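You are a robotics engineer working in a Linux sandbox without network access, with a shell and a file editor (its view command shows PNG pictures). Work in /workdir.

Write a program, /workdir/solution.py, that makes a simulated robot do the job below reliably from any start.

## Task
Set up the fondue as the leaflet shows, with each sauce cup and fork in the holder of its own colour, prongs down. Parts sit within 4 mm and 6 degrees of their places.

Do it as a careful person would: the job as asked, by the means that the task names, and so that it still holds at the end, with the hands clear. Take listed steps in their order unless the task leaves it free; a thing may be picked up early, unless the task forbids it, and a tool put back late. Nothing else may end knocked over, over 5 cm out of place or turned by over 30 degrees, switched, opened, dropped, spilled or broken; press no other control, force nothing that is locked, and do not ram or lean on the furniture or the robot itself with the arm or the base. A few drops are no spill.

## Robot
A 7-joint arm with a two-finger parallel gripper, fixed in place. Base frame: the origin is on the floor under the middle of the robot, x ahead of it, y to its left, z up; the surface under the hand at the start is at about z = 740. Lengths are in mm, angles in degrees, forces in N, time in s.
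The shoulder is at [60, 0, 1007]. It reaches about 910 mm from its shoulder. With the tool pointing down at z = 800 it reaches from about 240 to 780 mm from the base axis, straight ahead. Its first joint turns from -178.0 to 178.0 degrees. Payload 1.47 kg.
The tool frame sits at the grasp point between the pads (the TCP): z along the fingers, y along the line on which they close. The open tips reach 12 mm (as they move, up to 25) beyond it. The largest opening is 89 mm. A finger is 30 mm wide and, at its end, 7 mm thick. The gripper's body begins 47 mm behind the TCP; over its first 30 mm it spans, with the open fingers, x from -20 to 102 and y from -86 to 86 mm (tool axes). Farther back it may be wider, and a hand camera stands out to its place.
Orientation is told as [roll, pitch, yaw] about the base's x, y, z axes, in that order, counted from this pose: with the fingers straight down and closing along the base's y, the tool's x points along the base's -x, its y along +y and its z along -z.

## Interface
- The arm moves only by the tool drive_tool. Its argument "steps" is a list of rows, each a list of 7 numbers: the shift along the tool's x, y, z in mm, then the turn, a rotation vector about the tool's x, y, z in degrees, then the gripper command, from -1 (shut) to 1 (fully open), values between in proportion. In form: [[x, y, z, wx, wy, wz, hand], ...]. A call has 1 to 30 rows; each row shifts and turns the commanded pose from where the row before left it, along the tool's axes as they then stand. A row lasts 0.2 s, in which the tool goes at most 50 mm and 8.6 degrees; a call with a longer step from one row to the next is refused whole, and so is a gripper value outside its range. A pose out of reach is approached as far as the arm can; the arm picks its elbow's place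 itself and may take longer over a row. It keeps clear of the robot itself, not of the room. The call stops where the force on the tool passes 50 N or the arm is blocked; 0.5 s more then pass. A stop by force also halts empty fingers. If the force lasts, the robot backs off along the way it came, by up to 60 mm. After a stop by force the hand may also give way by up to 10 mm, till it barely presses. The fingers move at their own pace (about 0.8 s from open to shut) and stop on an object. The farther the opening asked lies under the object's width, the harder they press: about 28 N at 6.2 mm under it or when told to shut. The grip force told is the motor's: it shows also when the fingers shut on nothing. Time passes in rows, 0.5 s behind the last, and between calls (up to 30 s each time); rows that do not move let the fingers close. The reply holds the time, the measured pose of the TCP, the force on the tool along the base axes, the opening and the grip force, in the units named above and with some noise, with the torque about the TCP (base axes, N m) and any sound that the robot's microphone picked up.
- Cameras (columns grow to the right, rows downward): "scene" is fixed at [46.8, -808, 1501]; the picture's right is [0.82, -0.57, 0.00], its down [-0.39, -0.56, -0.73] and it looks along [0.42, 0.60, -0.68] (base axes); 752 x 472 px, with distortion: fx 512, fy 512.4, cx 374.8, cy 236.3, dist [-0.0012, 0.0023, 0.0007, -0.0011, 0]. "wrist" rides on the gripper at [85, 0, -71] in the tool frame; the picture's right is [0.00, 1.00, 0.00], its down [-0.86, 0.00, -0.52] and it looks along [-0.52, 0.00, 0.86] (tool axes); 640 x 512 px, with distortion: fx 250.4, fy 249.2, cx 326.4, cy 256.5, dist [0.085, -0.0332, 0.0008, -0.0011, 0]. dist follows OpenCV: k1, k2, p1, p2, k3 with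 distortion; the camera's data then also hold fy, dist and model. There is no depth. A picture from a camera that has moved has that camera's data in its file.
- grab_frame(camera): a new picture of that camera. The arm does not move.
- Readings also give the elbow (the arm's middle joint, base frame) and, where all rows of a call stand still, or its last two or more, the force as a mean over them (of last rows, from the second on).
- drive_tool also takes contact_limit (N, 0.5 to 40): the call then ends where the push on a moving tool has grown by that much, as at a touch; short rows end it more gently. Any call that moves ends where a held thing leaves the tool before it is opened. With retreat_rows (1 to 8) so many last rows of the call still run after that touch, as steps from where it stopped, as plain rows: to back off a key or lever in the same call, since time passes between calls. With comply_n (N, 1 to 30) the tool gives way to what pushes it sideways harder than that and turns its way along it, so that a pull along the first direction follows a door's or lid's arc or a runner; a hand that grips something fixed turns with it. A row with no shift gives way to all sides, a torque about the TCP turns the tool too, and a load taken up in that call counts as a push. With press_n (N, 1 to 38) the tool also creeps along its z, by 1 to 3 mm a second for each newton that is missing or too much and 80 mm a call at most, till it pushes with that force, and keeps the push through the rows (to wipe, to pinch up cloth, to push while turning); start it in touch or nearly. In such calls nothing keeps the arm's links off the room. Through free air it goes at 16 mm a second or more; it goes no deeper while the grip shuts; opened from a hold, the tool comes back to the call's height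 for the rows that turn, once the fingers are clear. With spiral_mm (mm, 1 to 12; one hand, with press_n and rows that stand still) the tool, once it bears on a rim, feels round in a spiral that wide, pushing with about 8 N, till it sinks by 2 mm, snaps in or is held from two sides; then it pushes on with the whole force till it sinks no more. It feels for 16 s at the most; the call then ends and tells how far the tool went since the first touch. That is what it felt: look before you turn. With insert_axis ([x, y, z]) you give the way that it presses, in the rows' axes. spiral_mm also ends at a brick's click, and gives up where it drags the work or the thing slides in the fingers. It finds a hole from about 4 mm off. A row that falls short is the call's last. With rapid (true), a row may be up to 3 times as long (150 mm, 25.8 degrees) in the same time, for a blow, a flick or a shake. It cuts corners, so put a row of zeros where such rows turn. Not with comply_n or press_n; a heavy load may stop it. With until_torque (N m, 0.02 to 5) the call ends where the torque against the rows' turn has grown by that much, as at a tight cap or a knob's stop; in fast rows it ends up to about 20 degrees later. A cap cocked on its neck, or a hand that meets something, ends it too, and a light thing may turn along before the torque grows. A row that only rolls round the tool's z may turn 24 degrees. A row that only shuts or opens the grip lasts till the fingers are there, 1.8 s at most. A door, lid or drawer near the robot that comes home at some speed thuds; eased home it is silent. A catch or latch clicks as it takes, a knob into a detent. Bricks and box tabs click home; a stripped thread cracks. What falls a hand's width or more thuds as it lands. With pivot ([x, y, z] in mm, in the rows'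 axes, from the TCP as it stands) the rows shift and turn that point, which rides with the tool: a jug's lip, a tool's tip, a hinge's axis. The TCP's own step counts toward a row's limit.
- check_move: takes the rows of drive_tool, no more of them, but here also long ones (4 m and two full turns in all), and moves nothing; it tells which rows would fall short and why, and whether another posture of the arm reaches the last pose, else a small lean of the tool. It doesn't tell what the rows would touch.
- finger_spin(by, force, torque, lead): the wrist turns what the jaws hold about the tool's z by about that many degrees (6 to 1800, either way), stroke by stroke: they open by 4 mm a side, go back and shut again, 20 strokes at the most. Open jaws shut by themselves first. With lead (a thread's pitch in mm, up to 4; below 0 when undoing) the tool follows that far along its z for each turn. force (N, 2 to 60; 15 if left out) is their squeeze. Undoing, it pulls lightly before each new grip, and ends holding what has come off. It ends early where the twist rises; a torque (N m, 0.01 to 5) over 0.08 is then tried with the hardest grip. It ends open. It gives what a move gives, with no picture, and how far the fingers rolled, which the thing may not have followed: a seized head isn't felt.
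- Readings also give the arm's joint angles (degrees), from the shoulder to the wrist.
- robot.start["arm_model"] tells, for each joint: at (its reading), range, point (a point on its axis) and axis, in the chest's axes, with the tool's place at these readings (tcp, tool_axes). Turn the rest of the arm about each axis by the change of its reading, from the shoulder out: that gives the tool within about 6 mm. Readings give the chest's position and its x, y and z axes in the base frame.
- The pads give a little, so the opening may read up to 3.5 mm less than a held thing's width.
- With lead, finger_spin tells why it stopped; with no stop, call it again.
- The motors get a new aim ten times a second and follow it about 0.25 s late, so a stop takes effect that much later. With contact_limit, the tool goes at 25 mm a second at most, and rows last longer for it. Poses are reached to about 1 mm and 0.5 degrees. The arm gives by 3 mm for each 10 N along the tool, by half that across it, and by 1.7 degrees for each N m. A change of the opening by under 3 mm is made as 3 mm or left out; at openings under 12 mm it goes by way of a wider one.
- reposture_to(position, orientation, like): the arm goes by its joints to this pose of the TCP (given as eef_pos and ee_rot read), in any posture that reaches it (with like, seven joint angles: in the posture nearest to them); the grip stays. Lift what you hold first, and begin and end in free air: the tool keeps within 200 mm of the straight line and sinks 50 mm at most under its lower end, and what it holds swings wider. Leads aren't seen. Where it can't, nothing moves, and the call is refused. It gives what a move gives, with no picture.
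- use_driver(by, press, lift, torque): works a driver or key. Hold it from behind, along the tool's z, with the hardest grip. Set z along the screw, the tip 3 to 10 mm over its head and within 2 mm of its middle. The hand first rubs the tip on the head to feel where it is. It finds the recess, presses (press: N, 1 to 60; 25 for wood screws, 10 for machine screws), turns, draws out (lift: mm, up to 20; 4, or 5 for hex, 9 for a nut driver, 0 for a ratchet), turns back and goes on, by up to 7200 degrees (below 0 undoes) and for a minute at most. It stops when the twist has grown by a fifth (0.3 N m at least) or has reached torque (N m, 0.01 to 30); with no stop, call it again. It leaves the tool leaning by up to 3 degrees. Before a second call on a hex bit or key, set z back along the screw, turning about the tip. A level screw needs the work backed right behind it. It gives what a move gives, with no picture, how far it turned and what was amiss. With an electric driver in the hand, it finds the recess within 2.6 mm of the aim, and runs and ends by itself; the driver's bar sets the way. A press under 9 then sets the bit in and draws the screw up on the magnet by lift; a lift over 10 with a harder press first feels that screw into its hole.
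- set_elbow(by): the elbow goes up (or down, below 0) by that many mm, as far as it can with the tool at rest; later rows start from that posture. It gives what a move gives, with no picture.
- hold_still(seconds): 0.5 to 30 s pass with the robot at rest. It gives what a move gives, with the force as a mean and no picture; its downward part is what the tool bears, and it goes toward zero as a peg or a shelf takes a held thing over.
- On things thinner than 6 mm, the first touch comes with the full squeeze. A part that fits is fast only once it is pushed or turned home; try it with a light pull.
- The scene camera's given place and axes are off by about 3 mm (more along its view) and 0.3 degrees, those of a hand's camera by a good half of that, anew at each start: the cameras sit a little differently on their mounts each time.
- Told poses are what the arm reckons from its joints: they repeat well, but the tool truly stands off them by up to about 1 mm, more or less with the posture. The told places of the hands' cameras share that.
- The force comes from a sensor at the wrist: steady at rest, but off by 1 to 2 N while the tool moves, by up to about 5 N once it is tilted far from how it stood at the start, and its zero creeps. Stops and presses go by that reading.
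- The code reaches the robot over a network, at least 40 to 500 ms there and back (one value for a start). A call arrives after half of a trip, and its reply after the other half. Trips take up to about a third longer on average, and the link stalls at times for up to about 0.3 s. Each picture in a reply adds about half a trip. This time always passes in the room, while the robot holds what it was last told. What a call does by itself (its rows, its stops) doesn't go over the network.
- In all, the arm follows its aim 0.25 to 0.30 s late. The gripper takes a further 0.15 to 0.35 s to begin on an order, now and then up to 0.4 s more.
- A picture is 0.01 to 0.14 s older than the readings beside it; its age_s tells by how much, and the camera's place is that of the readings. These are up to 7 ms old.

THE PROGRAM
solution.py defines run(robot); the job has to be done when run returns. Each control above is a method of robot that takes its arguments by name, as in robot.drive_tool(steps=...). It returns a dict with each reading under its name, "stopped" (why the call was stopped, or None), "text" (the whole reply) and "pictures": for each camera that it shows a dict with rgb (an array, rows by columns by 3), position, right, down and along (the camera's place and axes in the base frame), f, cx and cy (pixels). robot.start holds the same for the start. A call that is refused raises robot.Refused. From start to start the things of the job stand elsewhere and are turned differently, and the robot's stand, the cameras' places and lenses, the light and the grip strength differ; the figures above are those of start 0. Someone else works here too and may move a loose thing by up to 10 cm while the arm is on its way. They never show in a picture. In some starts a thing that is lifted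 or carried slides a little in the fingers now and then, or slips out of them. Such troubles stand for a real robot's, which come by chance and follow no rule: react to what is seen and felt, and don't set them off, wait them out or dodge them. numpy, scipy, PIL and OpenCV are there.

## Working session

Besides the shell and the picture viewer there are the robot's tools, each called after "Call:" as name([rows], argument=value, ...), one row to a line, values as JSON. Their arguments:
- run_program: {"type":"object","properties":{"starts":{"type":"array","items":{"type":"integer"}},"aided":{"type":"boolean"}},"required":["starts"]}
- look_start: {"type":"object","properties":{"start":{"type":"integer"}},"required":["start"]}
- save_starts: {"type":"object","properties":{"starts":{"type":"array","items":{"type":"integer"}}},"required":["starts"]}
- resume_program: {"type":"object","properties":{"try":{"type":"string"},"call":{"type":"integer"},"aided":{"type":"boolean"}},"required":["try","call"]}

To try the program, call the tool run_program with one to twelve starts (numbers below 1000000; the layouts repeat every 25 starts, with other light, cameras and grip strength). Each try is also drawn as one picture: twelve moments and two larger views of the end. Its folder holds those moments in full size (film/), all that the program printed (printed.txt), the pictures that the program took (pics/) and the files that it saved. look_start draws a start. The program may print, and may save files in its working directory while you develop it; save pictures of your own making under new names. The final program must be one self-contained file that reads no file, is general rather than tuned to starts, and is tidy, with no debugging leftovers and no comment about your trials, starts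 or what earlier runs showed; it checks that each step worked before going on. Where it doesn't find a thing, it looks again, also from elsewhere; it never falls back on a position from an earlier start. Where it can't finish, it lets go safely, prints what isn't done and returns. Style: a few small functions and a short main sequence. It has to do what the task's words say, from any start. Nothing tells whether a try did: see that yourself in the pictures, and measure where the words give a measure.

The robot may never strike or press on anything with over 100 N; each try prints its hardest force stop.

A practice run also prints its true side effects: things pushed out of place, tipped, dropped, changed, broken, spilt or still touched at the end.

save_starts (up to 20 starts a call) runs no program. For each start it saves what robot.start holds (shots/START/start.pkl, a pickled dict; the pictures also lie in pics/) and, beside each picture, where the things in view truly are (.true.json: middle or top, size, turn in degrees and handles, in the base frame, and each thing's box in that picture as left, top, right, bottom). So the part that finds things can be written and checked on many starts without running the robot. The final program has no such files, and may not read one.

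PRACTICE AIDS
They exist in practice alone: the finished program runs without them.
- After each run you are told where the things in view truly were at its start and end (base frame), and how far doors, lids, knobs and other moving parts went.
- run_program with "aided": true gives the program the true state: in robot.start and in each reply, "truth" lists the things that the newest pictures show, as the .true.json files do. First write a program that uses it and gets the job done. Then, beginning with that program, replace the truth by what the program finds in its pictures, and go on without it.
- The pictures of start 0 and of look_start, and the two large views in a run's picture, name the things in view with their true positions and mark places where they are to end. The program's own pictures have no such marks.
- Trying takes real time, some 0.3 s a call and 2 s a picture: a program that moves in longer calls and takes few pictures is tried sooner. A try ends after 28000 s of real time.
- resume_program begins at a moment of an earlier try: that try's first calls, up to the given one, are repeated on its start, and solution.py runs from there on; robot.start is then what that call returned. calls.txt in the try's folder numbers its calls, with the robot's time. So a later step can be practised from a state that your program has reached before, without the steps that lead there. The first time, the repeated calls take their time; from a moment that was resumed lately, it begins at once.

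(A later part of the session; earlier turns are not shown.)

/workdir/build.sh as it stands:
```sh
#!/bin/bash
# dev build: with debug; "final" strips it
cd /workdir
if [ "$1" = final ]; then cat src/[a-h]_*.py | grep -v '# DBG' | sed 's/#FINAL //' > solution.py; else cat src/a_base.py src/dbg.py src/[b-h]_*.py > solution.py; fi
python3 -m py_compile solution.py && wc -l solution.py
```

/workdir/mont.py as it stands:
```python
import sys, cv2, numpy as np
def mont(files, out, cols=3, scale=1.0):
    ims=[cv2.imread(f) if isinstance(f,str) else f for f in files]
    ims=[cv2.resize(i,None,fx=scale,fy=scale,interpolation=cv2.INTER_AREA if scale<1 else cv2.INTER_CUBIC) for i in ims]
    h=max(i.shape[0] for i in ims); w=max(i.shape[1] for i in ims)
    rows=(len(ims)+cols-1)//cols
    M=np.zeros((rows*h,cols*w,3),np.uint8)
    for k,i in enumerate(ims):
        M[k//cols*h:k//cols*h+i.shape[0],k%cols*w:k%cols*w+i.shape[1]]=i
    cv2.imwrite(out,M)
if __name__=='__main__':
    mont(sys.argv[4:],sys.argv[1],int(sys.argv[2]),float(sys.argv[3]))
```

```bash
cd /workdir && cat src/f_plan.py src/dbg.py; cat exp_drop.py exp_topple.py; cat off.py; cat story.sh
```

```text
# ---------------------------------------------------------------- planning

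CLEARANCE = 22
BALL = np.vstack([circle(55 * np.sin(angle), 55 * np.cos(angle), count=12) for angle in (-1.1, -0.4, 0.4, 1.1)])
BENDS = [(0, 0), *product((-150, -90, -40, 40, 90, 150), (0,)), *product((-70, 0, 70), (-60, 60))]
TIMINGS = ((0, 1), (0, 0.4), (0.3, 0.7), (0.65, 1))


def balls(middles):
    return (np.array(middles)[:, None] + BALL).reshape(-1, 3)


def hand_points(opening, spacing=9):
    half = np.vstack([lattice(*(np.linspace(a, b, int((b - a) / spacing) + 2) for a, b in box)) for box in hand_boxes(opening)])
    return np.r_[half, half * [1, -1, 1], balls(lattice([0], [0], [-190, -220, -250]))]


def forearm_clear(chain, ground, joints):
    tool, pivots, _ = chain.forward(joints)
    spine = np.r_[np.linspace(pivots[3], pivots[5], 14), np.linspace(pivots[5], put(tool, [0, 0, -250]), 4)]
    return ground.rise(balls(spine), 14) < 0


def turns(bench, ground, part, pose, grip, period=None):
    """Yields a cost and a pose for each way to turn the part that leaves room and reach for this grip, roomy ones first."""
    chain, hand, options = bench.arm.chain, hand_points(part.width + part.spare), []
    for angle in range(0, 360, period or part.period):
        turned = pose @ turn(z=angle)
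        tool = turned @ grip
        crowded = [ground.rise(put(tool, hand), margin) > 0 for margin in (min(4, part.spare // 2), 8, 14, 24)]
        if not crowded[0]:
            twist = abs(wrap(bearing(tool[:3, 1]) - bearing(tool[:3, 3]) + 90))
            folded = max(0, 300 - np.linalg.norm(put(tool, chain.wrist) - chain.points[0])) / 80
            options.append((np.dot(crowded, [0, 2, 1, 0.3]) + (twist / 150) ** 2 + (1 + tool[2, 2]) * 3 + folded, turned))
    for cost, turned in sorted(options, key=first):
        joints = chain.posture(turned @ grip)
        if joints is not None and forearm_clear(chain, ground, joints):
            for lift, more in ((250, 0), (170, 0.2), (130, 0.6), (70, 1.5)):
                if chain.solve(shift(z=lift) @ turned @ grip, joints) is not None:
                    yield cost + more, turned
                    break


def laid_down(part, grip):
    """How the part can be put on a level surface with this grip: as near to upright as the hand allows. Rods are laid flat."""
    hand, across = put(grip, hand_points(part.width + part.spare, 22)), part.mount is not None and abs(grip[2, 2]) < 0.75
    poses = [part.shape.resting(tilt, -bearing(-grip[:3, 2])) for tilt in ([90] if across else [0, 18, 35, 65, 90, 180])]
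    return next((pose for pose in poses if put(pose, hand)[:, 2].min() > 1), poses[-1])


def choose_grip(bench, part):
    """The untried grip that best suits both the part as it stands and its seat, or else the part alone, or None."""
    ground, best = bench.ground(without=part), (np.inf,)
    ranked = [*((min(0.4 * rank, 1.5), grip) for rank, grip in enumerate(part.grips)),
              *((6 + rank / 40, grip) for rank, grip in enumerate(part.rescue))]

    def best_turn(pose, grip, otherwise):
        options = ((cost, turned) for cost, turned in turns(bench, ground, part, pose, grip)
                   if not any(np.allclose(turned @ grip, tool, atol=[[0.15, 0.15, 0.15, 6]]) for tool in part.tried))
        return min(islice(options, 3), key=first, default=(otherwise, None))

    for (part.spare, tight), (cost, grip) in product(((22, 0), (10, 4), (5, 9)), ranked):
        taking, turned = best_turn(part.pose, grip, np.inf) if cost + tight < best[0] else (np.inf, None)
        if cost + tight + taking < best[0]:
            placing = best_turn(bench.slab.pose @ part.seat, grip, 20 + lean(laid_down(part, grip)) / 9)[0]
            best = min(best, (cost + tight + taking + placing, turned, part.spare, grip), key=first)
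    if best[0] == np.inf:
        return None
    _, part.pose, part.spare, grip = best
    log("  plan", part.name, best[0], [i for i, g in enumerate([*part.grips, *part.rescue]) if g is grip] + [part.spare] * (part.spare < 22))  # DBG
    part.tried += (part.pose @ grip,)
    return grip


def shoves(bench, part):
    """Yields a cost, and the tool's first and last pose, for each free way to push the part with shut fingers."""
    ground, hand, bulk = bench.ground(without=part), hand_points(0), put(part.pose, part.shape.bulk)
    stances = [*product((0, 180), (0, 7, -7)), *product((90, 270), (0, 14, -14))]
    for angle, (spin, aside), height, length in product(range(0, 360, 90), stances, (2.5, 10), (30, 60, 100)):
        frame = shift(*part.middle()[:2], bulk[:, 2].min()) @ turn(z=bearing(part.pose[:3, 2]) + angle)
        points, way = put(inv(frame), bulk), np.array([frame @ shift(x) for x in np.linspace(0, length, 11)])
        tools = way @ shift(points[:, 0].min() - (16 if spin % 180 else 23), aside, height + finger_reach(0)) @ turn(z=spin) @ DOWN
        sunk, crowded = (np.mean(ground.rise(put(way, points)[:, :, None], margin) > 2, 1) for margin in (0, 30))
        if ground.rise(put(tools, hand), 4).max() < 0 and sunk.max() < sunk[0] + 0.03:
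            astray = abs(put(inv(bench.slab.pose), way[-1, :3, 3])[0]) / 600
            yield crowded[-1] + astray + length / 1000 + abs(aside) / 100 + 0.2 * (angle % 180 > 0), tools[0], tools[-1]


def outfit(bench):
    """Points of the hand and of what it holds, in the tool's frame."""
    hand = hand_points(bench.arm.opening, 22)
    return hand if bench.held is None else np.r_[hand, put(inv(bench.grip), bench.held.shape.bulk[::2])]


def above(bench, ground, tool):
    """The tool pose, raised till the hand and its load are clear of everything."""
    return shift(z=max(0, ground.rise(put(tool, outfit(bench)), 16) + CLEARANCE)) @ tool


def polar_form(pose):
    """Radius and azimuth of a tool pose, its heading from that azimuth, its roll and its pitch."""
    heading, roll, pitch = Rotation.from_matrix(pose[:3, :3] @ DOWN[:3, :3]).as_euler("ZXY", degrees=True)
    azimuth = bearing(pose[:3, 3])
    return np.array([np.hypot(*pose[:2, 3]), azimuth, (heading - azimuth) % 360, roll, pitch])


def curves(start, goal, step):
    """Yields ways of the tool from start to goal at height zero: bent to either side, and turning early, late or all along."""
    begin, change = polar_form(start), polar_form(goal) - polar_form(start)
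    across, time = unit(np.cross([0, 0, 1], (goal - start)[:3, 3]))[:2], np.linspace(0, 1, 400)
    timings = [TIMINGS if abs(angle) > 20 else TIMINGS[:1] for angle in change[[2, 4]]]
    for (bow, wave), turning, tipping in product(BENDS, *timings):
        shares = [np.interp(time, timing, (0, 1)) for timing in ((0, 1), (0, 1), turning, tipping, tipping)]
        radius, azimuth, heading, roll, pitch = begin[:, None] + change[:, None] * shares
        places = np.c_[polar(radius, azimuth)] + np.outer(bow * np.sin(np.pi * time) + wave * np.sin(2 * np.pi * time), across)
        angles = np.c_[azimuth + heading, roll, pitch]
        effort = np.r_[0, np.cumsum(np.linalg.norm(np.diff(np.c_[places / step, angles / 6], axis=0), axis=1))]
        rows = np.r_[np.searchsorted(effort, np.linspace(0, effort[-1], int(effort[-1]) + 2)[:-1]), -1]
        poses = np.tile(np.eye(4), (len(rows), 1, 1))
        poses[:, :2, 3] = places[rows]
        poses[:, :3, :3] = Rotation.from_euler("ZXY", angles[rows], degrees=True).as_matrix() @ DOWN[:3, :3]
        yield poses


def reaches(arm, ground, poses):
    """Whether the arm can follow the poses smoothly, with its forearm clear."""
    joints = arm.joints
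    for pose in poses:
        before, joints = joints, arm.chain.solve(pose, joints)
        if joints is None or abs(joints - before).max() > 25 or not forearm_clear(arm.chain, ground, joints):
            return False
    log("  predict", joints.round())  # DBG
    return True


def route(bench, ground, tool):
    """Poses that take the hand to just above the tool pose, or None. A load is kept low and away from the table's edge."""
    start, goal, points, ways = bench.arm.aim, above(bench, ground, tool), outfit(bench), []
    step = 30 if bench.held is None else 20
    for poses in curves(start, goal, step):
        heights, rows = ground.rise(put(poses, points), 16) + CLEARANCE, np.arange(len(poses))
        if bench.held is None:
            ramps = [end[2, 3] + np.linalg.norm(poses[:, :2, 3] - end[:2, 3], axis=1) for end in (start, goal)]
            heights = np.max([heights, np.linspace(start[2, 3], goal[2, 3], len(poses)), np.min(ramps, 0).clip(0, TABLE + 130)], 0)
        poses[:, 2, 3] = (heights - step * np.maximum(abs(rows - rows[:, None]) - 1, 0)).max(1)
        risky = bench.held is not None and put(inv(bench.slab.pose), poses[:, :3, 3])[:, 0] < -140
        ways.append((np.sum((poses[:, 2, 3] - TABLE) / 30 + 8 * risky), poses))
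    for _, poses in sorted(ways, key=first)[:60]:
        way = [*between(start, poses[0], 0.7 * step), *poses, *between(poses[-1], goal, 0.7 * step)]
        if reaches(bench.arm, ground, [*way, *between(goal, tool)]):
            log("  route", len(way), "top", poses[:, 2, 3].max(), goal[:3, 3], polar_form(goal))  # DBG
            return way
    return None


def unwind(bench):
    """Brings the arm into its easy posture, high over the table."""
    arm = bench.arm
    log("NOTE unwind", arm.joints)  # DBG
    arm.lift(max(0, 1100 - arm.aim[2, 3]))
    arm.swing(turn(z=bearing(arm.aim[:3, 3])) @ shift(450, 0, 1130) @ turn(z=180) @ DOWN)


def travel(bench, *tools):
    """Takes the hand to just above the first of the tool poses to which there is a free way; gives its index."""
    ground = bench.ground(without=bench.held)
    bench.arm.raise_elbow()
    twisted = int(bench.held is None and abs(bench.arm.joints[2]) > 80)
    for unwound in (False, True)[twisted:]:
        if unwound:
            rise_clear(bench)
            unwind(bench)
        for index, tool in enumerate(tools):
            way = route(bench, ground, tool)
            if way is not None:
                if not bench.arm.follow(way):
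                    raise Trouble("the arm was stopped on its way")
                return index
    raise Trouble("there is no free way for the arm")


def rise_clear(bench):
    bench.arm.lift(above(bench, bench.ground(without=bench.held), bench.arm.aim)[2, 3] - bench.arm.aim[2, 3])
np.set_printoptions(precision=1, suppress=True, linewidth=200)
_LOG = open("log.txt", "w")
_TRUTH = []
_N = [0]
_LAST = {}
_CUR = ["-", "-"]
def log(*a):
    if a[0] == "PART": _CUR[:] = a[1], _CUR[0]
    print(*[round(float(x), 2) if isinstance(x, (float, np.floating)) else x for x in a], file=_LOG, flush=True)
def SOUND(reply):
    _LAST["time"] = reply["time_s"]
    if _LAST["time"] > LIMIT: raise SystemExit("too long")
    return " ".join(l for l in reply.get("text", "").split("\n") if "sound" in l.lower() or "thud" in l)[:80]
def TRUTH(reply):
    _N[0] += 1
    _TRUTH[:] = reply.get("truth", [])
    log("  look", _N[0])
    if _CUR[0].endswith(("fork", "guard")): log("  stand", _LAST["time"], *[(t["name"][:3], *t["centre"][:2], t["tilt"]) for t in _TRUTH if t["name"] in ("fondue pot", "splash guard") or "fork" in t["name"] and t["centre"][2] > 850])
    for t in _TRUTH:
        if "leg" in t["name"]: continue
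        old = _LAST.get(t["name"])
        if old is not None and np.linalg.norm(np.subtract(old, t["centre"])) > 2.5 and _CUR[0] not in t["name"] and _CUR[1] not in t["name"]: log("NOTE moved", t["name"], old, t["centre"])
        _LAST[t["name"]] = t["centre"]
def _true(thing, c):
    T = [t for t in _TRUTH if thing.name in t["name"]]
    return min(T, key=lambda t: np.linalg.norm(c - t["centre"])) if T else None
def _centre(thing, pose):
    h = {"slab": 88, "burner cup": 17.6, "fuel tin": 32.5, "burner crown": 17, "iron leg": 105, "pot ring": 16, "fondue pot": 74, "splash guard": 32}.get(thing.name, 220 if "fork" in thing.name else 36)
    return put(pose, [0, 0, h / 2])
def _off(thing, pose):
    c = _centre(thing, pose); t = _true(thing, c)
    if t is None: return None, None
    e = np.array(t["centre"], float)
    if "ring" in thing.name: e[:2] -= polar(10.5, t["yaw"] + 90)
    return c - e, t
def ERR(thing, pose):
    d, t = _off(thing, pose)
    return "" if t is None else f"err {d} tilt {lean(pose):.1f}/{t['tilt']}"
def SEATERR(bench, part):
    d, t = _off(part, bench.slab.pose @ part.seat)
    return "" if t is None else f"{-d} tilt {t['tilt']} yaw {wrap(t['yaw'] - bearing(bench.slab.pose[:3, 0])):.0f}"
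def DUMP(bench, thing, views, middle, reach):
    import pickle
    with open("finds.pkl", "ab") as f:
        pickle.dump(dict(looks=[v.number for v in views], part=bench.parts.index(thing), middle=middle, reach=reach, truth=list(_TRUTH), joints=bench.arm.joints,
                         poses=[(t.pose, t.berth) for t in [bench.slab, *bench.others, *bench.parts]], error=bench.optics.error, balance=bench.optics.balance), f)
def DRAW(view, thing, pose):
    import pickle
    with open("fits.pkl", "ab") as f:
        pickle.dump((_N[0], thing.name, pose, view.optics.error, view.optics.balance, view.told), f)
def FINISH(bench):
    if not _TRUTH: return
    bench.arm.wait(20); seen = []
    for station in ((10, 200, 370, 270, 80), (-40, 0, 440, 180, 18)):
        look_from(bench, bench.slab.pose, *station); seen += _TRUTH
    _TRUTH[:] = seen
    for part in bench.parts: log("END", part.name, SEATERR(bench, part))
LIMIT = 1400


# test only: lets each part fall once, somewhere on its way
_RNG = np.random.default_rng()
_follow, _insert = Arm.follow, insert
_ARMED = []
def follow(self, poses, **options):
    if not _ARMED or len(poses) < 8: return _follow(self, poses, **options)
    part = _ARMED.pop(); k = int(_RNG.integers(1, len(poses) - 1))
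    if k > 4: _follow(self, poses[:k - 4])
    rows = []
    for i in range(max(k - 4, 0), min(k + 3, len(poses))):
        step, self.aim = inv(self.aim) @ poses[i], poses[i]
        rows.append([*map(float, step[:3, 3]), *map(float, rotvec(step)), float((part.width + 8) / 44.5 - 1) if i >= k - 1 else -1.0])
    self.read(self.robot.drive_tool(steps=rows)); self.aim = self.pose
    self.robot.hold_still(seconds=1.0)
    self.set_opening(0)
    log("DROP", part.name, k, len(poses), self.pose[:3, 3], self.opening)
    return False
Arm.follow = follow
def insert(bench, part):
    if not hasattr(part, "dropped") and _RNG.random() < CHANCE(part): _ARMED.append(part)
    part.dropped = True
    _insert(bench, part)
CHANCE = lambda part: 0.8 if "leg" in part.name else 0.6 if "fork" in part.name else 0.3
LIMIT = 2600


# test only: lays parts on their sides or upside down before they are installed
_laid, _install = laid_down, install
def topple(bench, part, tilt, pitches):
    global laid_down
    usual, rescue = part.grips, part.rescue
    if tilt < 125: part.grips, part.rescue = grips(part.width, 5, pitches), []
    else:
        rest = part.shape.rests()[1]
        part.grips, part.rescue = [], [g for g in (inv(rest) @ g for g in grips(part.width, 5, pitches, turns=(0, 180))) if g[2, 2] > 0.3]
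    pick(bench, part); rise_clear(bench)
    laid_down = lambda part, grip: part.shape.resting(tilt, -bearing(-grip[:3, 2]))
    set_aside(bench); release(bench); bench.arm.wait(2)
    laid_down, part.grips, part.rescue = _laid, usual, rescue
    find(bench, part)
    log("DROP", part.name, tilt, 0, part.middle())
    log("  spot", part.name, 0, 0, [], ERR(part, part.pose))
def install(bench, part):
    global laid_down
    plan = PLAN.pop(part.name, ())
    usual, rescue = part.grips, part.rescue
    try:
        for tilt, pitches in plan: topple(bench, part, tilt, pitches)
    except Trouble as e:
        log("TROUBLE in topple", e); laid_down, part.grips, part.rescue = _laid, usual, rescue
    _install(bench, part)
    if part.name == "red sauce cup": raise Trouble("end of test")
SIDE = [(98, (45, 55, -45))]
PLAN = {"fuel tin": SIDE + [(150, (0, 20, 35, -20))] * int(np.random.default_rng().random() < 0.5), "yellow sauce cup": SIDE, "blue sauce cup": [(120, (60, 65, -60))], "red sauce cup": SIDE, "burner crown": [(99, (50, 60, -50))], "burner cup": [(120, (60, 65, -60))]}
LIMIT = 2600
# an offline Bench as it stood in a run
from dv import *
import dev
def bench_at(d,seated,joints):
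    n=int(d.split('start')[1])
    class R: start=pickle.load(open(f'shots/{n%25}/start.pkl','rb'))
    b=Bench(R); F=fits(d); f0={}
    for f in F: f0.setdefault(f[1],[]).append(f[2])
    s=np.median(f0['slab'][1:],0); b.slab.pose=shift(*s[:2,3],740)@turn(z=bearing(s[:3,0]))
    for t in b.others: t.pose=f0[t.name][0]
    for i,p in enumerate(b.parts):
        p.pose=f0[p.name].pop(0)
        if p.mount is not None: p.berth=put(p.pose,p.mount)
        if i<seated: p.pose=b.slab.pose@p.seat
    b.arm.joints=np.array(joints,float); b.arm.aim=b.arm.pose=b.arm.chain.forward(b.arm.joints)[0]; b.arm.opening=33
    return b
#!/bin/bash
# story.sh NNN: one line per attempt
for d in runs/$1*; do echo; echo == $d; grep -E "^PART|NOTE (mov|sho|sla|dou)|  plan|DROP|TROUBLE|  spot .* (170|80|800) |confirm|feel|passed its" $d/log.txt | python3 -c "
import sys,re
out=[];part=''
for l in sys.stdin:
    l=re.sub(' +',' ',l).strip(); w=l.split()
    if w[0]=='PART': out.append([w[1][:3]+' '+w[-1][:4]+':']); continue
    if not out: out.append([''])
    if w[0]=='spot':
        m=re.match(r'spot .*? (\d+) (\d+) \[(.*?)\]( err \[(.*)\] tilt (.*))?',l); sc=sorted(map(float,m[3].split(',')))
        s=f'S{m[2]}({sc[-1]:.2f}'+(f' e{max(abs(float(x)) for x in m[5].split()):.0f} t{float(m[6].split(\"/\")[0]):.0f}/{m[6].split(\"/\")[1]})' if m[4] else ')')
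    elif w[0]=='plan': m=re.search(r'(\S+) \[(.*)\]',l); s=f'p{float(m[1]):.0f}[{m[2]}]'
    elif w[0]=='TROUBLE': s='!'+l.replace('TROUBLE','').replace('has to be laid down and taken anew','LAY').replace(' the ',' ')[-26:]
    elif w[0]=='confirm': m=re.search(r'TRUE \[(.*)\] tilt (\S+)',l); s='C'+(f'{max(abs(float(x)) for x in m[1].split()):.0f}/{m[2]}' if m else '')
    elif w[0]=='feel': s=f'f{float(w[-1]):.0f}'
    elif w[0]=='read': s='FORCE'
    elif w[1]=='moved':
        m=re.findall(r'\[(.*?)\]',l); a,b=[list(map(float,x.split(','))) for x in m]; s=f'mv:{w[2][:3]}{w[3][:4]}{sum((p-q)**2 for p,q in zip(a,b))**.5:.0f}'
    elif w[0]=='DROP': s='DROP'
    else: s=w[1]
    out[-1].append(s)
line=''
for o in out:
    t=' '.join(o)
    if re.fullmatch(r'.*: p\d\[\d\] f-?\d C[0-3]?(/\d)?',t): print('.',end='')
    else: print('\n'+t[:$2+0 or 260],end='')
"; done
```

```bash
cd /workdir && cat src/d_vision.py
```

```text
# ---------------------------------------------------------------- seeing

FLAT, FREE = np.array([20, 20, 0, 0, 0, 10]), np.array([8, 8, 8, 10, 10, 10])
RANDOM = np.random.default_rng(0)


def hand_boxes(opening):
    """Middles and half sizes of boxes around the hand, in the tool frame and mirrored in y."""
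    side, tip = opening / 2, finger_reach(opening)
    spans = np.array([[-15, 15, side, side + 8, tip - 22, tip], [-15, 15, side, side + 18, tip - 55, tip - 22],
                      [-16, 16, side, side + 42, tip - 100, tip - 55], [-22, 25, 0, 52, -85, -47],
                      [-40, 40, 0, 52, -150, -77], [20, 102, 0, 16, -102, -62], [-55, 0, 0, 22, -130, -85]])
    return spans.reshape(-1, 3, 2)


def finger_reach(opening):
    return np.sqrt(55 ** 2 - (opening / 2 - 9) ** 2) - 30


def camera_pose(picture):
    pose = shift(*picture["position"])
    pose[:3, :3] = Rotation.from_matrix(np.c_[picture["right"], picture["down"], picture["along"]]).as_matrix()
    return pose


class Optics:
    """What is known of the wrist camera: its told place on the hand, the error of that, and its colour cast."""

    def __init__(self, start, tool):
        self.place = inv(tool) @ camera_pose(start["pictures"]["wrist"])
        self.error, self.balance = np.eye(4), np.ones(3)


class View:
    """One picture of the wrist camera."""

    def __init__(self, picture, optics, opening):
        self.lens, self.optics, self.told = picture, optics, camera_pose(picture)
        self.tool = self.told @ inv(optics.place)
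        self.image = cv2.GaussianBlur(np.asarray(picture["rgb"], np.float32), (0, 0), 0.6)
        self.hand = np.full(self.image.shape[:2], 5000, np.float32)
        for box in hand_boxes(opening)[:4]:
            for side in (-1, 1):
                pixels = self.pixels(put(self.tool, lattice(*box) * [1, side, 1]))[0]
                cv2.fillConvexPoly(self.hand, cv2.convexHull(pixels.astype(np.int32)), 0)
        self.hand[:4] = self.hand[-4:] = self.hand[:, :4] = self.hand[:, -4:] = 0
        self.free, self.maps = self.hand, {}
        self.number = _N[0]  # DBG

    def pose(self):
        return self.told @ self.optics.error

    def pixels(self, points):
        """Where the points lie in the picture, and how far ahead of the camera."""
        x, y, depth = np.moveaxis(put(inv(self.pose()), points), -1, 0)
        x, y = x / np.maximum(depth, 1), y / np.maximum(depth, 1)
        square = np.minimum(x * x + y * y, 3)
        k1, k2, p1, p2, k3 = self.lens["dist"]
        gain = 1 + square * (k1 + square * (k2 + square * k3)) + 2 * (p1 * y + p2 * x).clip(-0.1, 0.1)
        return np.stack([self.lens["f"] * (x * gain + p2 * square) + self.lens["cx"],
                         self.lens["fy"] * (y * gain + p1 * square) + self.lens["cy"]], -1), depth

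    def hide(self, points, slack=8):
        """Takes what lies more than the slack behind these points as unseen."""
        pixels, depth = self.pixels(points)
        self.free = np.full_like(self.hand, 5000)
        shown = np.flatnonzero((depth > 20) & (abs(pixels - [320, 256]).max(1) < 350))
        for i in shown[np.argsort(-depth[shown])]:
            size = int(4.2 * self.lens["f"] / depth[i]) + 1
            cv2.circle(self.free, pixels[i].astype(int).tolist(), size, float(depth[i] + slack), -1)
        self.free = np.minimum(self.free, self.hand)

    def cells(self, pixels):
        return tuple(np.moveaxis(np.clip(pixels[..., ::-1] + 0.5, 0, np.array(self.free.shape) - 1).astype(int), -1, 0))

    def shows(self, pixels, depth):
        return (depth > 20) & (depth < self.free[self.cells(pixels)])

    def backdrop(self, name, value):
        """The brightness against which a colour is judged: iron is told by being darker than its surroundings."""
        if name == "iron":
            return cv2.morphologyEx(value, cv2.MORPH_CLOSE, np.ones((45, 45)))
        if name == "slim iron":
            return cv2.medianBlur(np.where(self.hand > 0, value, 255).clip(0, 254).astype(np.uint8), 61)
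        return np.median(value[self.hand > 0])

    def colour(self, name):
        """How well each pixel fits a colour, from 0 to 1. Metal is more purple than stone."""
        key = name, *self.optics.balance
        if key not in self.maps:
            balanced = (self.image * self.optics.balance).astype(np.float32)
            hue, saturation, value = cv2.split(cv2.cvtColor(balanced, cv2.COLOR_RGB2HSV))
            red, green, blue = cv2.split(cv2.GaussianBlur(balanced, (0, 0), 1.2))
            purple = (red + blue - 2 * green) / (green + 5)
            if name == "slim iron":
                value *= 1 - 4 * purple.clip(-0.02, 0.12) * (saturation < 0.55)
            value /= 1 + self.backdrop(name, value)
            middle, tolerance, pale, vivid, dark, bright = COLOURS[name]
            margin = np.minimum.reduce([(tolerance - abs(wrap(hue - middle))) / 5, (saturation - pale) / 0.1,
                                        (vivid - saturation) / 0.1, (value - dark) / 0.15, (bright - value) / 0.3])
            share = np.clip(margin + 0.5, 0, 1)
            if name == "steel":
                share *= np.interp(purple, (0.02, 0.06), (0.4, 1))
            self.maps[key] = cv2.GaussianBlur(share, (0, 0), 1)
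        return self.maps[key]

    def contour(self, shape, poses):
        """At each pose: the shape's edge points, their pixels, the edges' directions as complex numbers, and which show."""
        points, along, facing = shape.outline((inv(poses) @ self.pose())[:, :3, 3])
        pixels, depth = self.pixels(put(poses, points))
        direction = (self.pixels(put(poses, points + 0.1 * along))[0] - pixels) @ [1, 1j]
        return points, pixels, direction / (abs(direction) + 1e-9), facing & self.shows(pixels, depth)

    def alignment(self, shape, poses):
        """How well the picture's edges run along the shape's at each of the poses."""
        if "edges" not in self.maps:
            slope = ((cv2.Sobel(self.image, -1, 1, 0) + 1j * cv2.Sobel(self.image, -1, 0, 1)) ** 2).sum(2)
            slope /= abs(slope) + 1200
            self.maps["edges"] = cv2.GaussianBlur(slope.real, (0, 0), 1.5) - 1j * cv2.GaussianBlur(slope.imag, (0, 0), 1.5)
        _, pixels, direction, seen = self.contour(shape, poses)
        return -((self.maps["edges"][self.cells(pixels)] * direction ** 2).real * seen).sum(1) / (seen.sum(1) + 15)

    def match(self, shape, pose, reach):
        """For the shape's visible edge points: the nearest edge within reach pixels, its normal and its strength."""
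        *found, seen = self.contour(shape, pose[None])
        points, start, direction = (values[seen] for values in found)
        normal = np.c_[-direction.imag, direction.real]
        if not len(points):
            return points, start, normal, np.zeros(0)
        steps = np.arange(-reach - 1, reach + 1.1, 0.25)
        across = (start[:, None] + steps[:, None] * normal[:, None]).astype(np.float32)
        profile = cv2.remap(self.image, across[..., 0], across[..., 1], cv2.INTER_CUBIC, borderMode=cv2.BORDER_REPLICATE)
        change = np.linalg.norm(profile[:, 4:] - profile[:, :-4], axis=2)
        before, here, after, steps = change[:, :-2], change[:, 1:-1], change[:, 2:], steps[3:-3]
        peaks = here * (here >= before) * (here > after)
        best = np.arange(len(points)), (peaks * np.exp(-1.4 * (steps / reach) ** 2)).argmax(1)
        offset = steps[best[1]] + ((before - after) / np.minimum(before - 2 * here + after, -1e-3) / 8)[best].clip(-0.2, 0.2)
        return points, start + offset[:, None] * normal, normal, peaks[best] ** 2 / (peaks[best] ** 2 + 36)


def coverage(views, colour, points, normal=0):
    """The share of the colour at the points (last but one axis), over the views that show them; a half if none does."""
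    total = count = 0
    for view in views:
        pixels, depth = view.pixels(points)
        facing = np.sum((unit(view.told[:3, 3] - points[..., :1, :]) - 0.3 * normal) * normal, -1) >= 0
        seen = view.shows(pixels, depth) & facing
        total, count = total + (view.colour(colour)[view.cells(pixels)] * seen).mean(-1), count + seen.mean(-1)
    return (total + 0.2) / (count + 0.4)


def likeness(shape, views, poses, stride=1):
    """How well the shape's colours fit the views at each of the poses, up to 1."""
    contrasts = [coverage(views, colour, put(poses, inside[::stride]), up * poses[..., None, :3, 2])
                 - coverage(views, colour, put(poses, outside[::stride])) for colour, inside, outside, up, _ in shape.coats]
    return np.average(contrasts, 0, [last(coat) for coat in shape.coats])


def fit(shape, views, pose, spread, frame=None, reaches=(6, 4, 2, 2)):
    """Draws the pose onto the edges in the views; also gives the share of edges that agree.

    spread tells how far it may shift along and turn about the frame's axes. Six more values free the camera's mount.
    """
    frame = shift(*put(pose, shape.middle())) if frame is None else frame
    optics, error, spread = views[0].optics, views[0].optics.error, np.r_[spread, np.zeros(12 - len(spread))]

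    def moved(state):
        change = state * spread
        optics.error = error @ shift(*change[6:9]) @ turn(*change[9:])
        return frame @ shift(*change[:3]) @ turn(*change[3:6]) @ inv(frame) @ pose

    def misfit(state):
        trial = moved(state)
        return np.concatenate([((view.pixels(put(trial, points))[0] - edge) * normal).sum(1)
                               for view, (points, edge, normal, _) in zip(views, matches)])

    state = np.zeros(12)
    for reach in reaches:
        matches = [view.match(shape, moved(state), reach) for view in views]
        strength = np.concatenate([match[3] for match in matches])
        residual = misfit(state)
        slopes = np.array([100 * (misfit(state + step / 100) - residual) if step @ spread else 0 * residual
                           for step in np.eye(12)])
        for _ in range(4):
            weighted = slopes * strength / (1 + (residual / (0.25 * reach)) ** 2)
            step = -np.linalg.solve(weighted @ slopes.T + np.eye(12), weighted @ residual + state)
            state, residual = state + step, residual + step @ slopes
    return moved(state), (strength * np.exp(-residual ** 2)).sum() / (len(strength) + 5)


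def motions(states):
    """Poses from rows of shifts and rotation vectors."""
    poses = np.tile(np.eye(4), (len(states), 1, 1))
    poses[:, :3, :3], poses[:, :3, 3] = Rotation.from_rotvec(states[:, 3:], degrees=True).as_matrix(), states[:, :3]
    return poses


def climb(rate, states, step, breadth=250):
    """Breeds the states towards a high rating with ever smaller random steps, keeping unlike ones; the best come first."""
    scores = rate(states)
    for size in np.geomspace(1, 0.06, 12):
        order = np.argsort(-scores)
        niches = np.unique(states[order] // np.maximum(2 * step, 0.1), axis=0, return_index=True)[1]
        best = order[np.sort(niches)[:int(breadth * (0.1 + size ** 2))]]
        trials = np.repeat(states[best], 6, axis=0)
        trials += RANDOM.normal(0, size, trials.shape) * step
        states, scores = np.r_[states[best], trials], np.r_[scores[best], rate(trials)]
    return states[np.argsort(-scores)]


def rating(shape, views, poses):
    return np.mean([view.alignment(shape, poses) for view in views], 0) + 0.3 * likeness(shape, views, poses)


def scored(shape, views, pose, spread, *options):
    """The fitted pose, and how well its edges and colours agree with the views."""
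    pose, agreement = fit(shape, views, pose, spread, *options)
    return pose, agreement * likeness(shape, views, pose) * (lean(pose) <= shape.most_lean)


def settle(shape, views, pose, spread, frame=None):
    """The best pose within the spread of a guess, and its score."""
    frame = shift(*put(pose, shape.middle())) if frame is None else frame

    def poses(states):
        return frame @ motions(states * spread) @ inv(frame) @ pose

    states = RANDOM.normal(0, 1, (600, 6)) * RANDOM.uniform(0, 1.5, (600, 1))
    states = climb(lambda trials: rating(shape, views, poses(trials)) - 0.01 * (trials ** 2).sum(1), states, 0.5, 100)
    return scored(shape, views, poses(states[:1])[0], np.minimum(spread, 2), frame, (3, 2, 2))


def or_double(shape, views, pose, score, factor, spread, frame=None):
    """The pose and its score, unless a look-alike pose that is not upside down fits better by the factor."""
    poses = np.array([pose @ double for double in shape.doubles if lean(pose @ double) < 130])
    if len(poses):
        double, rival = settle(shape, views, poses[rating(shape, views, poses).argmax()], spread, frame)
        if rival > factor * score:
            return double, rival
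    return pose, score


def best_of(shape, views, poses, spread, taken):
    """Fits the first few poses that lie apart from each other and from the taken points; gives the best and its score."""
    def middles(poses):
        return put(poses, shape.middle()[None])

    def free(poses):
        return (np.linalg.norm(middles(poses) - taken, axis=2) > 11).all(1)

    found, poses = [(poses[0], 0)], poses[free(poses) & (lean(poses) <= shape.most_lean)]
    while len(found) < 12 and len(poses):
        found.append(scored(shape, views, poses[0], spread))
        apart = np.linalg.norm(middles(poses) - middles(poses[:1]), axis=2)[:, 0] > 3 * len(found)
        poses = poses[apart | (poses[:, :3, 2] @ poses[0, :3, 2] < 0.9)]
    found.append(settle(shape, views, max(found, key=last)[0], spread / 2))
    found.append(or_double(shape, views, *max(found, key=last), 1.05, spread / 4))
    return max(((pose, score * free(pose[None])[0]) for pose, score in found), key=last)


def search_level(shape, views, rest, middle, reach):
    """Likely poses of a shape that rests as given within reach of a point, the best first."""
    rest = shift(*-put(rest, shape.coats[0][1].mean(0))[:2]) @ rest
    states = RANDOM.uniform(-1, 1, (int(reach ** 2 / 7), 6)) * [reach, reach, 0, 0, 0, 180] + [*middle[:2], 0, 0, 0, 0]
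    states = states[(np.hypot(*(states[:, :2] - middle[:2]).T) < reach) & (abs(np.hypot(*states[:, :2].T) - 570) < 380)]
    states = states[np.argsort(-likeness(shape, views, motions(states) @ rest, 4))[:3000]]
    states = climb(lambda trials: likeness(shape, views, motions(trials) @ rest), states, np.array([10, 10, 0, 0, 0, 30]))
    poses = motions(np.vstack([states + [0, 0, 0, 0, 0, angle] for angle in range(0, 360, 30)])) @ rest
    return poses[np.argsort(-likeness(shape, views, poses))]


def search_fallen(shape, views, middle, reach):
    """Likely poses of a shape that lies anyhow within reach of a point, the best first."""
    colour, inside = shape.coats[0][:2]
    pivot, count = shift(*-inside.mean(0)), 20000
    spots = RANDOM.uniform([-1, -1, 0], 1, (15 * count, 3)) ** [1, 1, 3] * [reach, reach, 220] + [*middle[:2], TABLE + 3]
    spots = spots[np.argsort(-coverage(views, colour, spots[:, None]))[:2000]]
    spins = Rotation.from_quat(RANDOM.normal(size=(count, 4)))
    places = RANDOM.choice(spots, count) - spins.apply(put(pivot, RANDOM.choice(inside, count)))
    states = np.c_[places, spins.as_rotvec(degrees=True)]

    def sunk(trials):
        return np.maximum(TABLE - 2 - put(motions(trials) @ pivot, shape.bulk[::7])[..., 2].min(1), 0) / 50

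    step = np.array([6, 6, 6, 15, 15, 15])
    states = climb(lambda trials: likeness(shape, views, motions(trials) @ pivot) - sunk(trials), states, 2 * step)
    states = np.r_[states, turned_over(states)]
    return motions(climb(lambda trials: rating(shape, views, motions(trials) @ pivot) - sunk(trials), states, step)) @ pivot


def turned_over(states):
    spins = Rotation.from_rotvec(states[:, 3:], degrees=True) * Rotation.from_rotvec([np.pi, 0, 0])
    return np.c_[states[:, :3], spins.as_rotvec(degrees=True)]
```

```bash
cd /workdir && ls runs | tail -30; d=$(ls -d runs/047*433); ls $d; grep -n -B12 -A6 "found no way" $d/log.txt | cut -c1-260 | head -90; grep -n "reposture" $d/calls.txt | cut -c1-260 | tail -20
```

```text
040_start232
040_start246
040_start248
041_start226
041_start232
041_start242
041_start248
042_start407
042_start416
042_start420
042_start421
042_start423
043_start425
043_start427
043_start428
043_start430
043_start434
043_start437
044_start427
045_start423
045_start425
045_start431
045_start433
045_start436
045_start440
046_start433
046_start441
047_start433
047_start441
047_start444
calls.txt
film
film.png
fits.pkl
log.txt
pics
printed.txt
solution.py
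2:2 5.1 s reposture_to
```

```bash
cd /workdir && export OMP_NUM_THREADS=1 && ./build.sh && cat t12.py dv.py dev.py && (nohup python3 t12.py runs/04* > t12.out 2>&1 &) 
```

```text
1460 solution.py
# replays the survey on the pictures of runs
from dv import *
import dev
def files(d): return sorted(glob.glob(f'runs/{d}/pics/*_wrist.png'),key=lambda f:int(f.split('/')[-1].split('_')[0]))
class Fake:
    class Refused(Exception): pass
    def __init__(s,d):
        s.start=pickle.load(open(f'shots/{int(d.split("start")[1])%25}/start.pkl','rb')); s.fs=files(d)[1:]
def bench_of(d):
    r=Fake(d); b=Bench(r); b.optics=optics_for(d)
    def lf(bench,*a): return View(load(r.fs.pop(0)),bench.optics,89)
    dev.look_from=lf; dev.unwind=lambda b:0
    def nofind(b,p): print('   FIND',p.name)
    dev.find=nofind
    return b
def report(d,b):
    T=truth(int(d.split('start')[1])); out=d
    for p in [b.slab]+b.parts:
        c=[t for t in T if p.name in t['name']]
        if not c or p.pose is None: continue
        m=p.middle(); t=min(c,key=lambda t:np.linalg.norm(m-t['centre'])); e=np.array(t['centre'][:2],float)
        if 'ring' in p.name: e-=polar(10.5,t['yaw']+90)
        err=np.linalg.norm(m[:2]-e); dy=0
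        if p.name=='fondue pot': dy=wrap(bearing(p.pose[:3,0])-t['yaw'],180)
        if p.name=='pot ring': dy=wrap(bearing(p.pose[:3,0])-t['yaw']-90,120)
        if err>3 or abs(dy)>2.5: out+=f' | {p.name} {err:.1f} {dy:.0f}'
    print(out,flush=True)
if __name__=='__main__':
    for d in sys.argv[1:]:
        d=d.split('/')[-1]; t=time.time(); b=bench_of(d); survey(b); report(d,b)
from dev import *
def run_views(d):
    """look number -> picture file"""
    fs=sorted(glob.glob(f'runs/{d}/pics/*_wrist.png'))
    return fs
def fits(d):
    out=[]
    with open(f'runs/{d}/fits.pkl','rb') as f:
        while True:
            try: out.append(pickle.load(f))
            except EOFError: return out
def view_of(d,n,opening):
    F=[f for f in fits(d) if f[0]<=n][-1]
    o=optics_for(d); o.error,o.balance=F[3],F[4]
    return View(load(run_views(d)[n]),o,opening)
def bright(im,g=1.3): return np.clip(255*(im/255*g)**0.8,0,255).astype(np.uint8)
RUNS1=['014_start200','014_start201']+[f'020_start20{i}' for i in range(2,8)]
def in_hand(d,name):
    F=fits(d); return [f for f,g in zip(F,F[1:]) if name in f[1] and g[1]=='slab' and g[0]==f[0]]
import glob, json, pickle, time, sys, os
for f in ('a_base','b_shapes','c_arm','d_vision','e_bench','f_plan','g_job'): exec(compile(open(f'/workdir/src/{f}.py').read(),f,'exec'))
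from geo import load
from mont import mont
np.set_printoptions(precision=2,suppress=True,linewidth=200)
def log(*a): pass
_N=[0]
DUMP=FINISH=SOUND=TRUTH=ERR=DRAW=SEATERR=log
def truth(n): return json.load(open(f'/workdir/shots/{n%25}/pics/000_scene.true.json'))['things']
def optics_for(d):
    o=Optics.__new__(Optics); o.place=np.eye(4); o.place[:3,3]=85,0,-71; o.place[:3,:3]=np.array([[0,1,0],[-.8571,0,-.5152],[-.5152,0,.8571]]).T
    o.error,o.balance=np.eye(4),np.ones(3); return o
def overlay(view,items,crop=None,sc=2,gain=1.3,mask=False):
    im=np.clip(255*(view.lens['rgb'][:,:,::-1]/255*gain)**0.8,0,255).astype(np.uint8)
    if mask: im[cv2.Canny((view.free<4999).astype(np.uint8)*255,50,100)>0]=(0,0,255)
    o=np.zeros(2); size=(640*sc,512*sc)
    if crop is not None: o=view.pixels(np.array(crop[0],float))[0]-crop[1]; size=(2*crop[1]*sc,)*2
    im=cv2.warpAffine(im,np.array([[sc,0,-sc*o[0]],[0,sc,-sc*o[1]]]),tuple(map(int,size)),flags=cv2.INTER_CUBIC)
    for shape,pose in items:
        _,Q,_,seen=view.contour(shape,pose[None])
        for q in Q[seen]: cv2.circle(im,tuple(np.round((q-o)*sc*16).astype(int).tolist()),20,(255,255,0),-1,cv2.LINE_AA,4)
    return im
```

```bash
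cd /workdir && d=$(ls -d runs/047*433); cat $d/printed.txt | cut -c1-300 | head -30; grep -n -E "TROUBLE|unwind" $d/log.txt | cut -c1-260 | head -40; tail -5 $d/calls.txt; tail -20 $d/log.txt | cut -c1-220
```

```text
Stopped: it found no way there; nothing moved
Not done: burner cup, fuel tin, burner crown, yellow sauce cup, blue sauce cup, red sauce cup, green sauce cup, iron leg, iron leg, iron leg, pot ring, fondue pot, splash guard, blue fondue fork, yellow fondue fork, red fondue fork, green fondue fork
2:NOTE unwind [-39.1 -15.2   7.5 121.    2.1  74.1 147.6]
94:NOTE unwind [ -50.4   73.9   60.7   93.6 -171.4   -9.3   92.6]
99:NOTE unwind [ -33.5   29.7   37.9   78.4 -139.9  -41.8  106.3]
42 150.3 s set_elbow
43 154.1 s drive_tool
44 154.2 s grab_frame
45 160.0 s drive_tool
46 160.1 s grab_frame
   read 160.0 [ 378.7  -94.6 1088. ] [0.2, 0.2, 0.1] 63.6 [ -56.  -15.   25.  110. -163.  -69.  142.]  
   off 24 [ 0.4 -0.8  0.5] [ 0.  -0.1 -0.2]
  look 11
END burner cup [204.  224.9 -17.8] tilt 0 yaw -73
END fuel tin [ 85.  249.9 -22.2] tilt 0 yaw 114
END burner crown [342.  250.9 -41. ] tilt 0 yaw 164
END yellow sauce cup [ -70.3 -410.1  -18. ] tilt 0 yaw 18
END blue sauce cup [ -82.8 -590.   -18. ] tilt 0 yaw 58
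END red sauce cup [ -75.1 -403.8  -18. ] tilt 0 yaw -128
END green sauce cup [-212.  -123.3  -18. ] tilt 0 yaw -93
END iron leg [ 103.1 -238.9  -12.5] tilt 0 yaw -100
END iron leg [ 203.7 -289.4  -12.5] tilt 0 yaw -100
END iron leg [ 197.1 -177.   -12.5] tilt 0 yaw -100
END pot ring [ -97.1  408.2 -109.7] tilt 0 yaw 31
END fondue pot [ -76.   242.9 -120. ] tilt 0 yaw -4
END splash guard [ 103.   428.9 -188. ] tilt 0 yaw -79
END blue fondue fork [-171.6 -322.8 -106. ] tilt 90 yaw -13
END yellow fondue fork [   4.5 -164.9 -106. ] tilt 90 yaw -13
END red fondue fork 
END green fondue fork 
```

```bash
cd /workdir && d=$(ls -d runs/047*433); sed -n 55,105p $d/log.txt | cut -c1-220; cat $d/calls.txt | sed -n 20,42p
```

```text
  spot fondue pot 8 750 [0.6] err [ 0.1 -1.4  0. ] tilt 0.0/0
  spot splash guard 8 750 [0.65] err [-0.4 -1.2  0. ] tilt 0.0/0
  spot pot ring 8 750 [0.54] err [ 0.7 -0.9  0. ] tilt 0.0/0
  spot fuel tin 8 750 [0.56] err [ 0.2 -0.9  0.2] tilt 0.0/0
  spot blue fondue fork 8 750 [0.62] err [-0.4 -0.3  0. ] tilt 90.0/90
  spot yellow fondue fork 8 750 [0.58] err [-1.3 -0.6  0. ] tilt 90.0/90
  spot red fondue fork 8 750 [0.55] 
  spot green fondue fork 8 750 [0.6] 
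  spot yellow sauce cup 8 750 [0.43] err [-0.6 -0.9  0. ] tilt 0.0/0
  spot blue sauce cup 8 750 [0.5] err [-1.3 -0.6  0. ] tilt 0.0/0
  spot red sauce cup 8 750 [0.41] err [-1.6 -1.1  0. ] tilt 0.0/0
  spot green sauce cup 8 750 [0.47] err [-1.2 -0.7  0. ] tilt 0.0/0
  spot iron leg 8 750 [0.44] err [-0.6 -0.7  0.5] tilt 0.0/0
  spot iron leg 8 750 [0.44] err [-0.8 -0.1  0.5] tilt 0.0/0
  spot iron leg 8 750 [0.42] err [-0.6 -0.7  0.5] tilt 0.0/0
  spot burner crown 8 750 [0.54] err [-1.5 -2.7  0.5] tilt 0.0/0
  spot burner cup 8 750 [0.67] err [-0.2 -0.9 -0.2] tilt 0.0/0
  spot bowl 8 750 [0.26] 
  plan burner cup 10.81 [0, 10]
   read 79.6 [489.1 -90.8 920.5] [0.0, -0.6, 0.0] 68.0 [-40.  -5.  34. 131. -15.  51.  90.]  
   read 80.6 [489.1 -90.8 920.5] [-0.1, -0.6, 0.0] 68.0 [-40.  -5.  34. 131. -15.  51.  90.]  
  elbow [-40.  -5.  34. 131. -15.  51.  90.]
  predict [ -50.   77.   60.   92. -173.   -9.   91.]
  route 29 top 920.57 [672.2 126.3 801.5] [684.   10.6 215.    0.   60. ]
   read 87.3 [672.2 126.5 801.3] [0.7, 0.0, 0.1] 68.0 [ -50.   72.   60.   94. -167.  -10.   89.]  
   off 29 [ 0.   0.2 -0.2] [-0.  -0.   0.2]
  look 9
  refit burner cup 0.44 moved [-0.3 -0.3 -0.5] [ 0.  0. -0.] err [-0.5 -1.2 -0.7] tilt 0.0/0
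   read 88.5 [671.9 126.2 801.1] [0.8, -0.3, 0.0] 68.0 [ -50.   72.   60.   94. -167.  -10.   89.]  
   off 1 [ 0.   0.2 -0.3] [-0.1  0.   0.1]
   read 90.8 [672.1 125.6 768.1] [0.4, -0.2, -0.1] 68.0 [ -51.   78.   58.   93. -158.   -8.   75.]  
   off 7 [ 0.2 -0.4 -0. ] [-0.  -0.2 -0.4]
   read 92.6 [672.  125.7 768.2] [0.6, -0.3, -0.2] 57.1 [ -51.   78.   58.   93. -158.   -8.   75.]  
   read 93.8 [671.7 126.7 789.6] [0.3, -0.1, -0.8] 57.1 [ -51.   74.   58.   95. -155.   -9.   75.]  
   off 2 [-0.3  0.9 -0.6] [ 0.  -0.  -0.1]
   read 96.5 [671.8 126.4 790.6] [0.6, -0.4, -0.5] 57.1 [ -50.   74.   61.   94. -171.   -9.   93.]  
  elbow [ -50.   74.   61.   94. -171.   -9.   93.]
   read 97.4 [671.8 126.2 790.5] [0.6, -0.3, -0.6] 57.1 [ -50.   74.   61.   94. -171.   -9.   93.]  
   off 1 [-0.  -0.1  0.3] [ 0. -0. -0.]
NOTE unwind [ -50.4   73.9   60.7   93.6 -171.4   -9.3   92.6]
   read 100.7 [ 671.1  126.2 1100.2] [0.7, -0.3, -1.1] 57.1 [ -36.   31.   43.   78. -144.  -41.  109.]  
   off 13 [-0.7 -0.1  0.2] [-0. -0.  0.]
   read 103.3 [ 671.   126.1 1099.4] [0.4, 0.0, -0.6] 57.1 [ -34.   30.   38.   78. -140.  -42.  106.]  
  elbow [ -34.   30.   38.   78. -140.  -42.  106.]
NOTE unwind [ -33.5   29.7   37.9   78.4 -139.9  -41.8  106.3]
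   read 110.1 [672.6 126.8 981.3] [0.3, -0.2, -0.8] 57.1 [ -45.   41.   50.   94. -135.  -26.   85.]  
   off 30 [ 1.2  0.6 -0.1] [ 0.   0.  -0.1]
   read 116.8 [673.4 127.5 863.1] [0.6, -0.2, -0.6] 57.1 [ -50.   61.   56.   99. -136.  -13.   67.]  
   off 30 [2.  1.3 0.4] [ 0.  0. -0.]
   read 122.7 [675.2 127.7 768.4] [0.5, -0.5, 0.1] 57.1 [ -51.   78.   57.   94. -149.   -8.   66.] stopped in row 27: the force on the tool changed by as much as was ask 
   off 30 [ 3.8  1.5 24.4] [ 0.  0. -0.]
20 48.2 s drive_tool
21 48.3 s grab_frame
22 79.6 s drive_tool
23 80.6 s set_elbow
24 87.3 s drive_tool
25 87.5 s grab_frame
26 88.5 s drive_tool
27 90.8 s drive_tool
28 92.6 s drive_tool
29 93.8 s drive_tool
30 96.5 s set_elbow
31 97.4 s drive_tool
32 100.7 s drive_tool
33 103.3 s set_elbow
34 110.1 s drive_tool
35 116.8 s drive_tool
36 122.7 s drive_tool
37 124.0 s drive_tool
38 125.3 s drive_tool
39 126.2 s drive_tool
40 127.8 s drive_tool
41 148.4 s hold_still
42 150.3 s set_elbow
```

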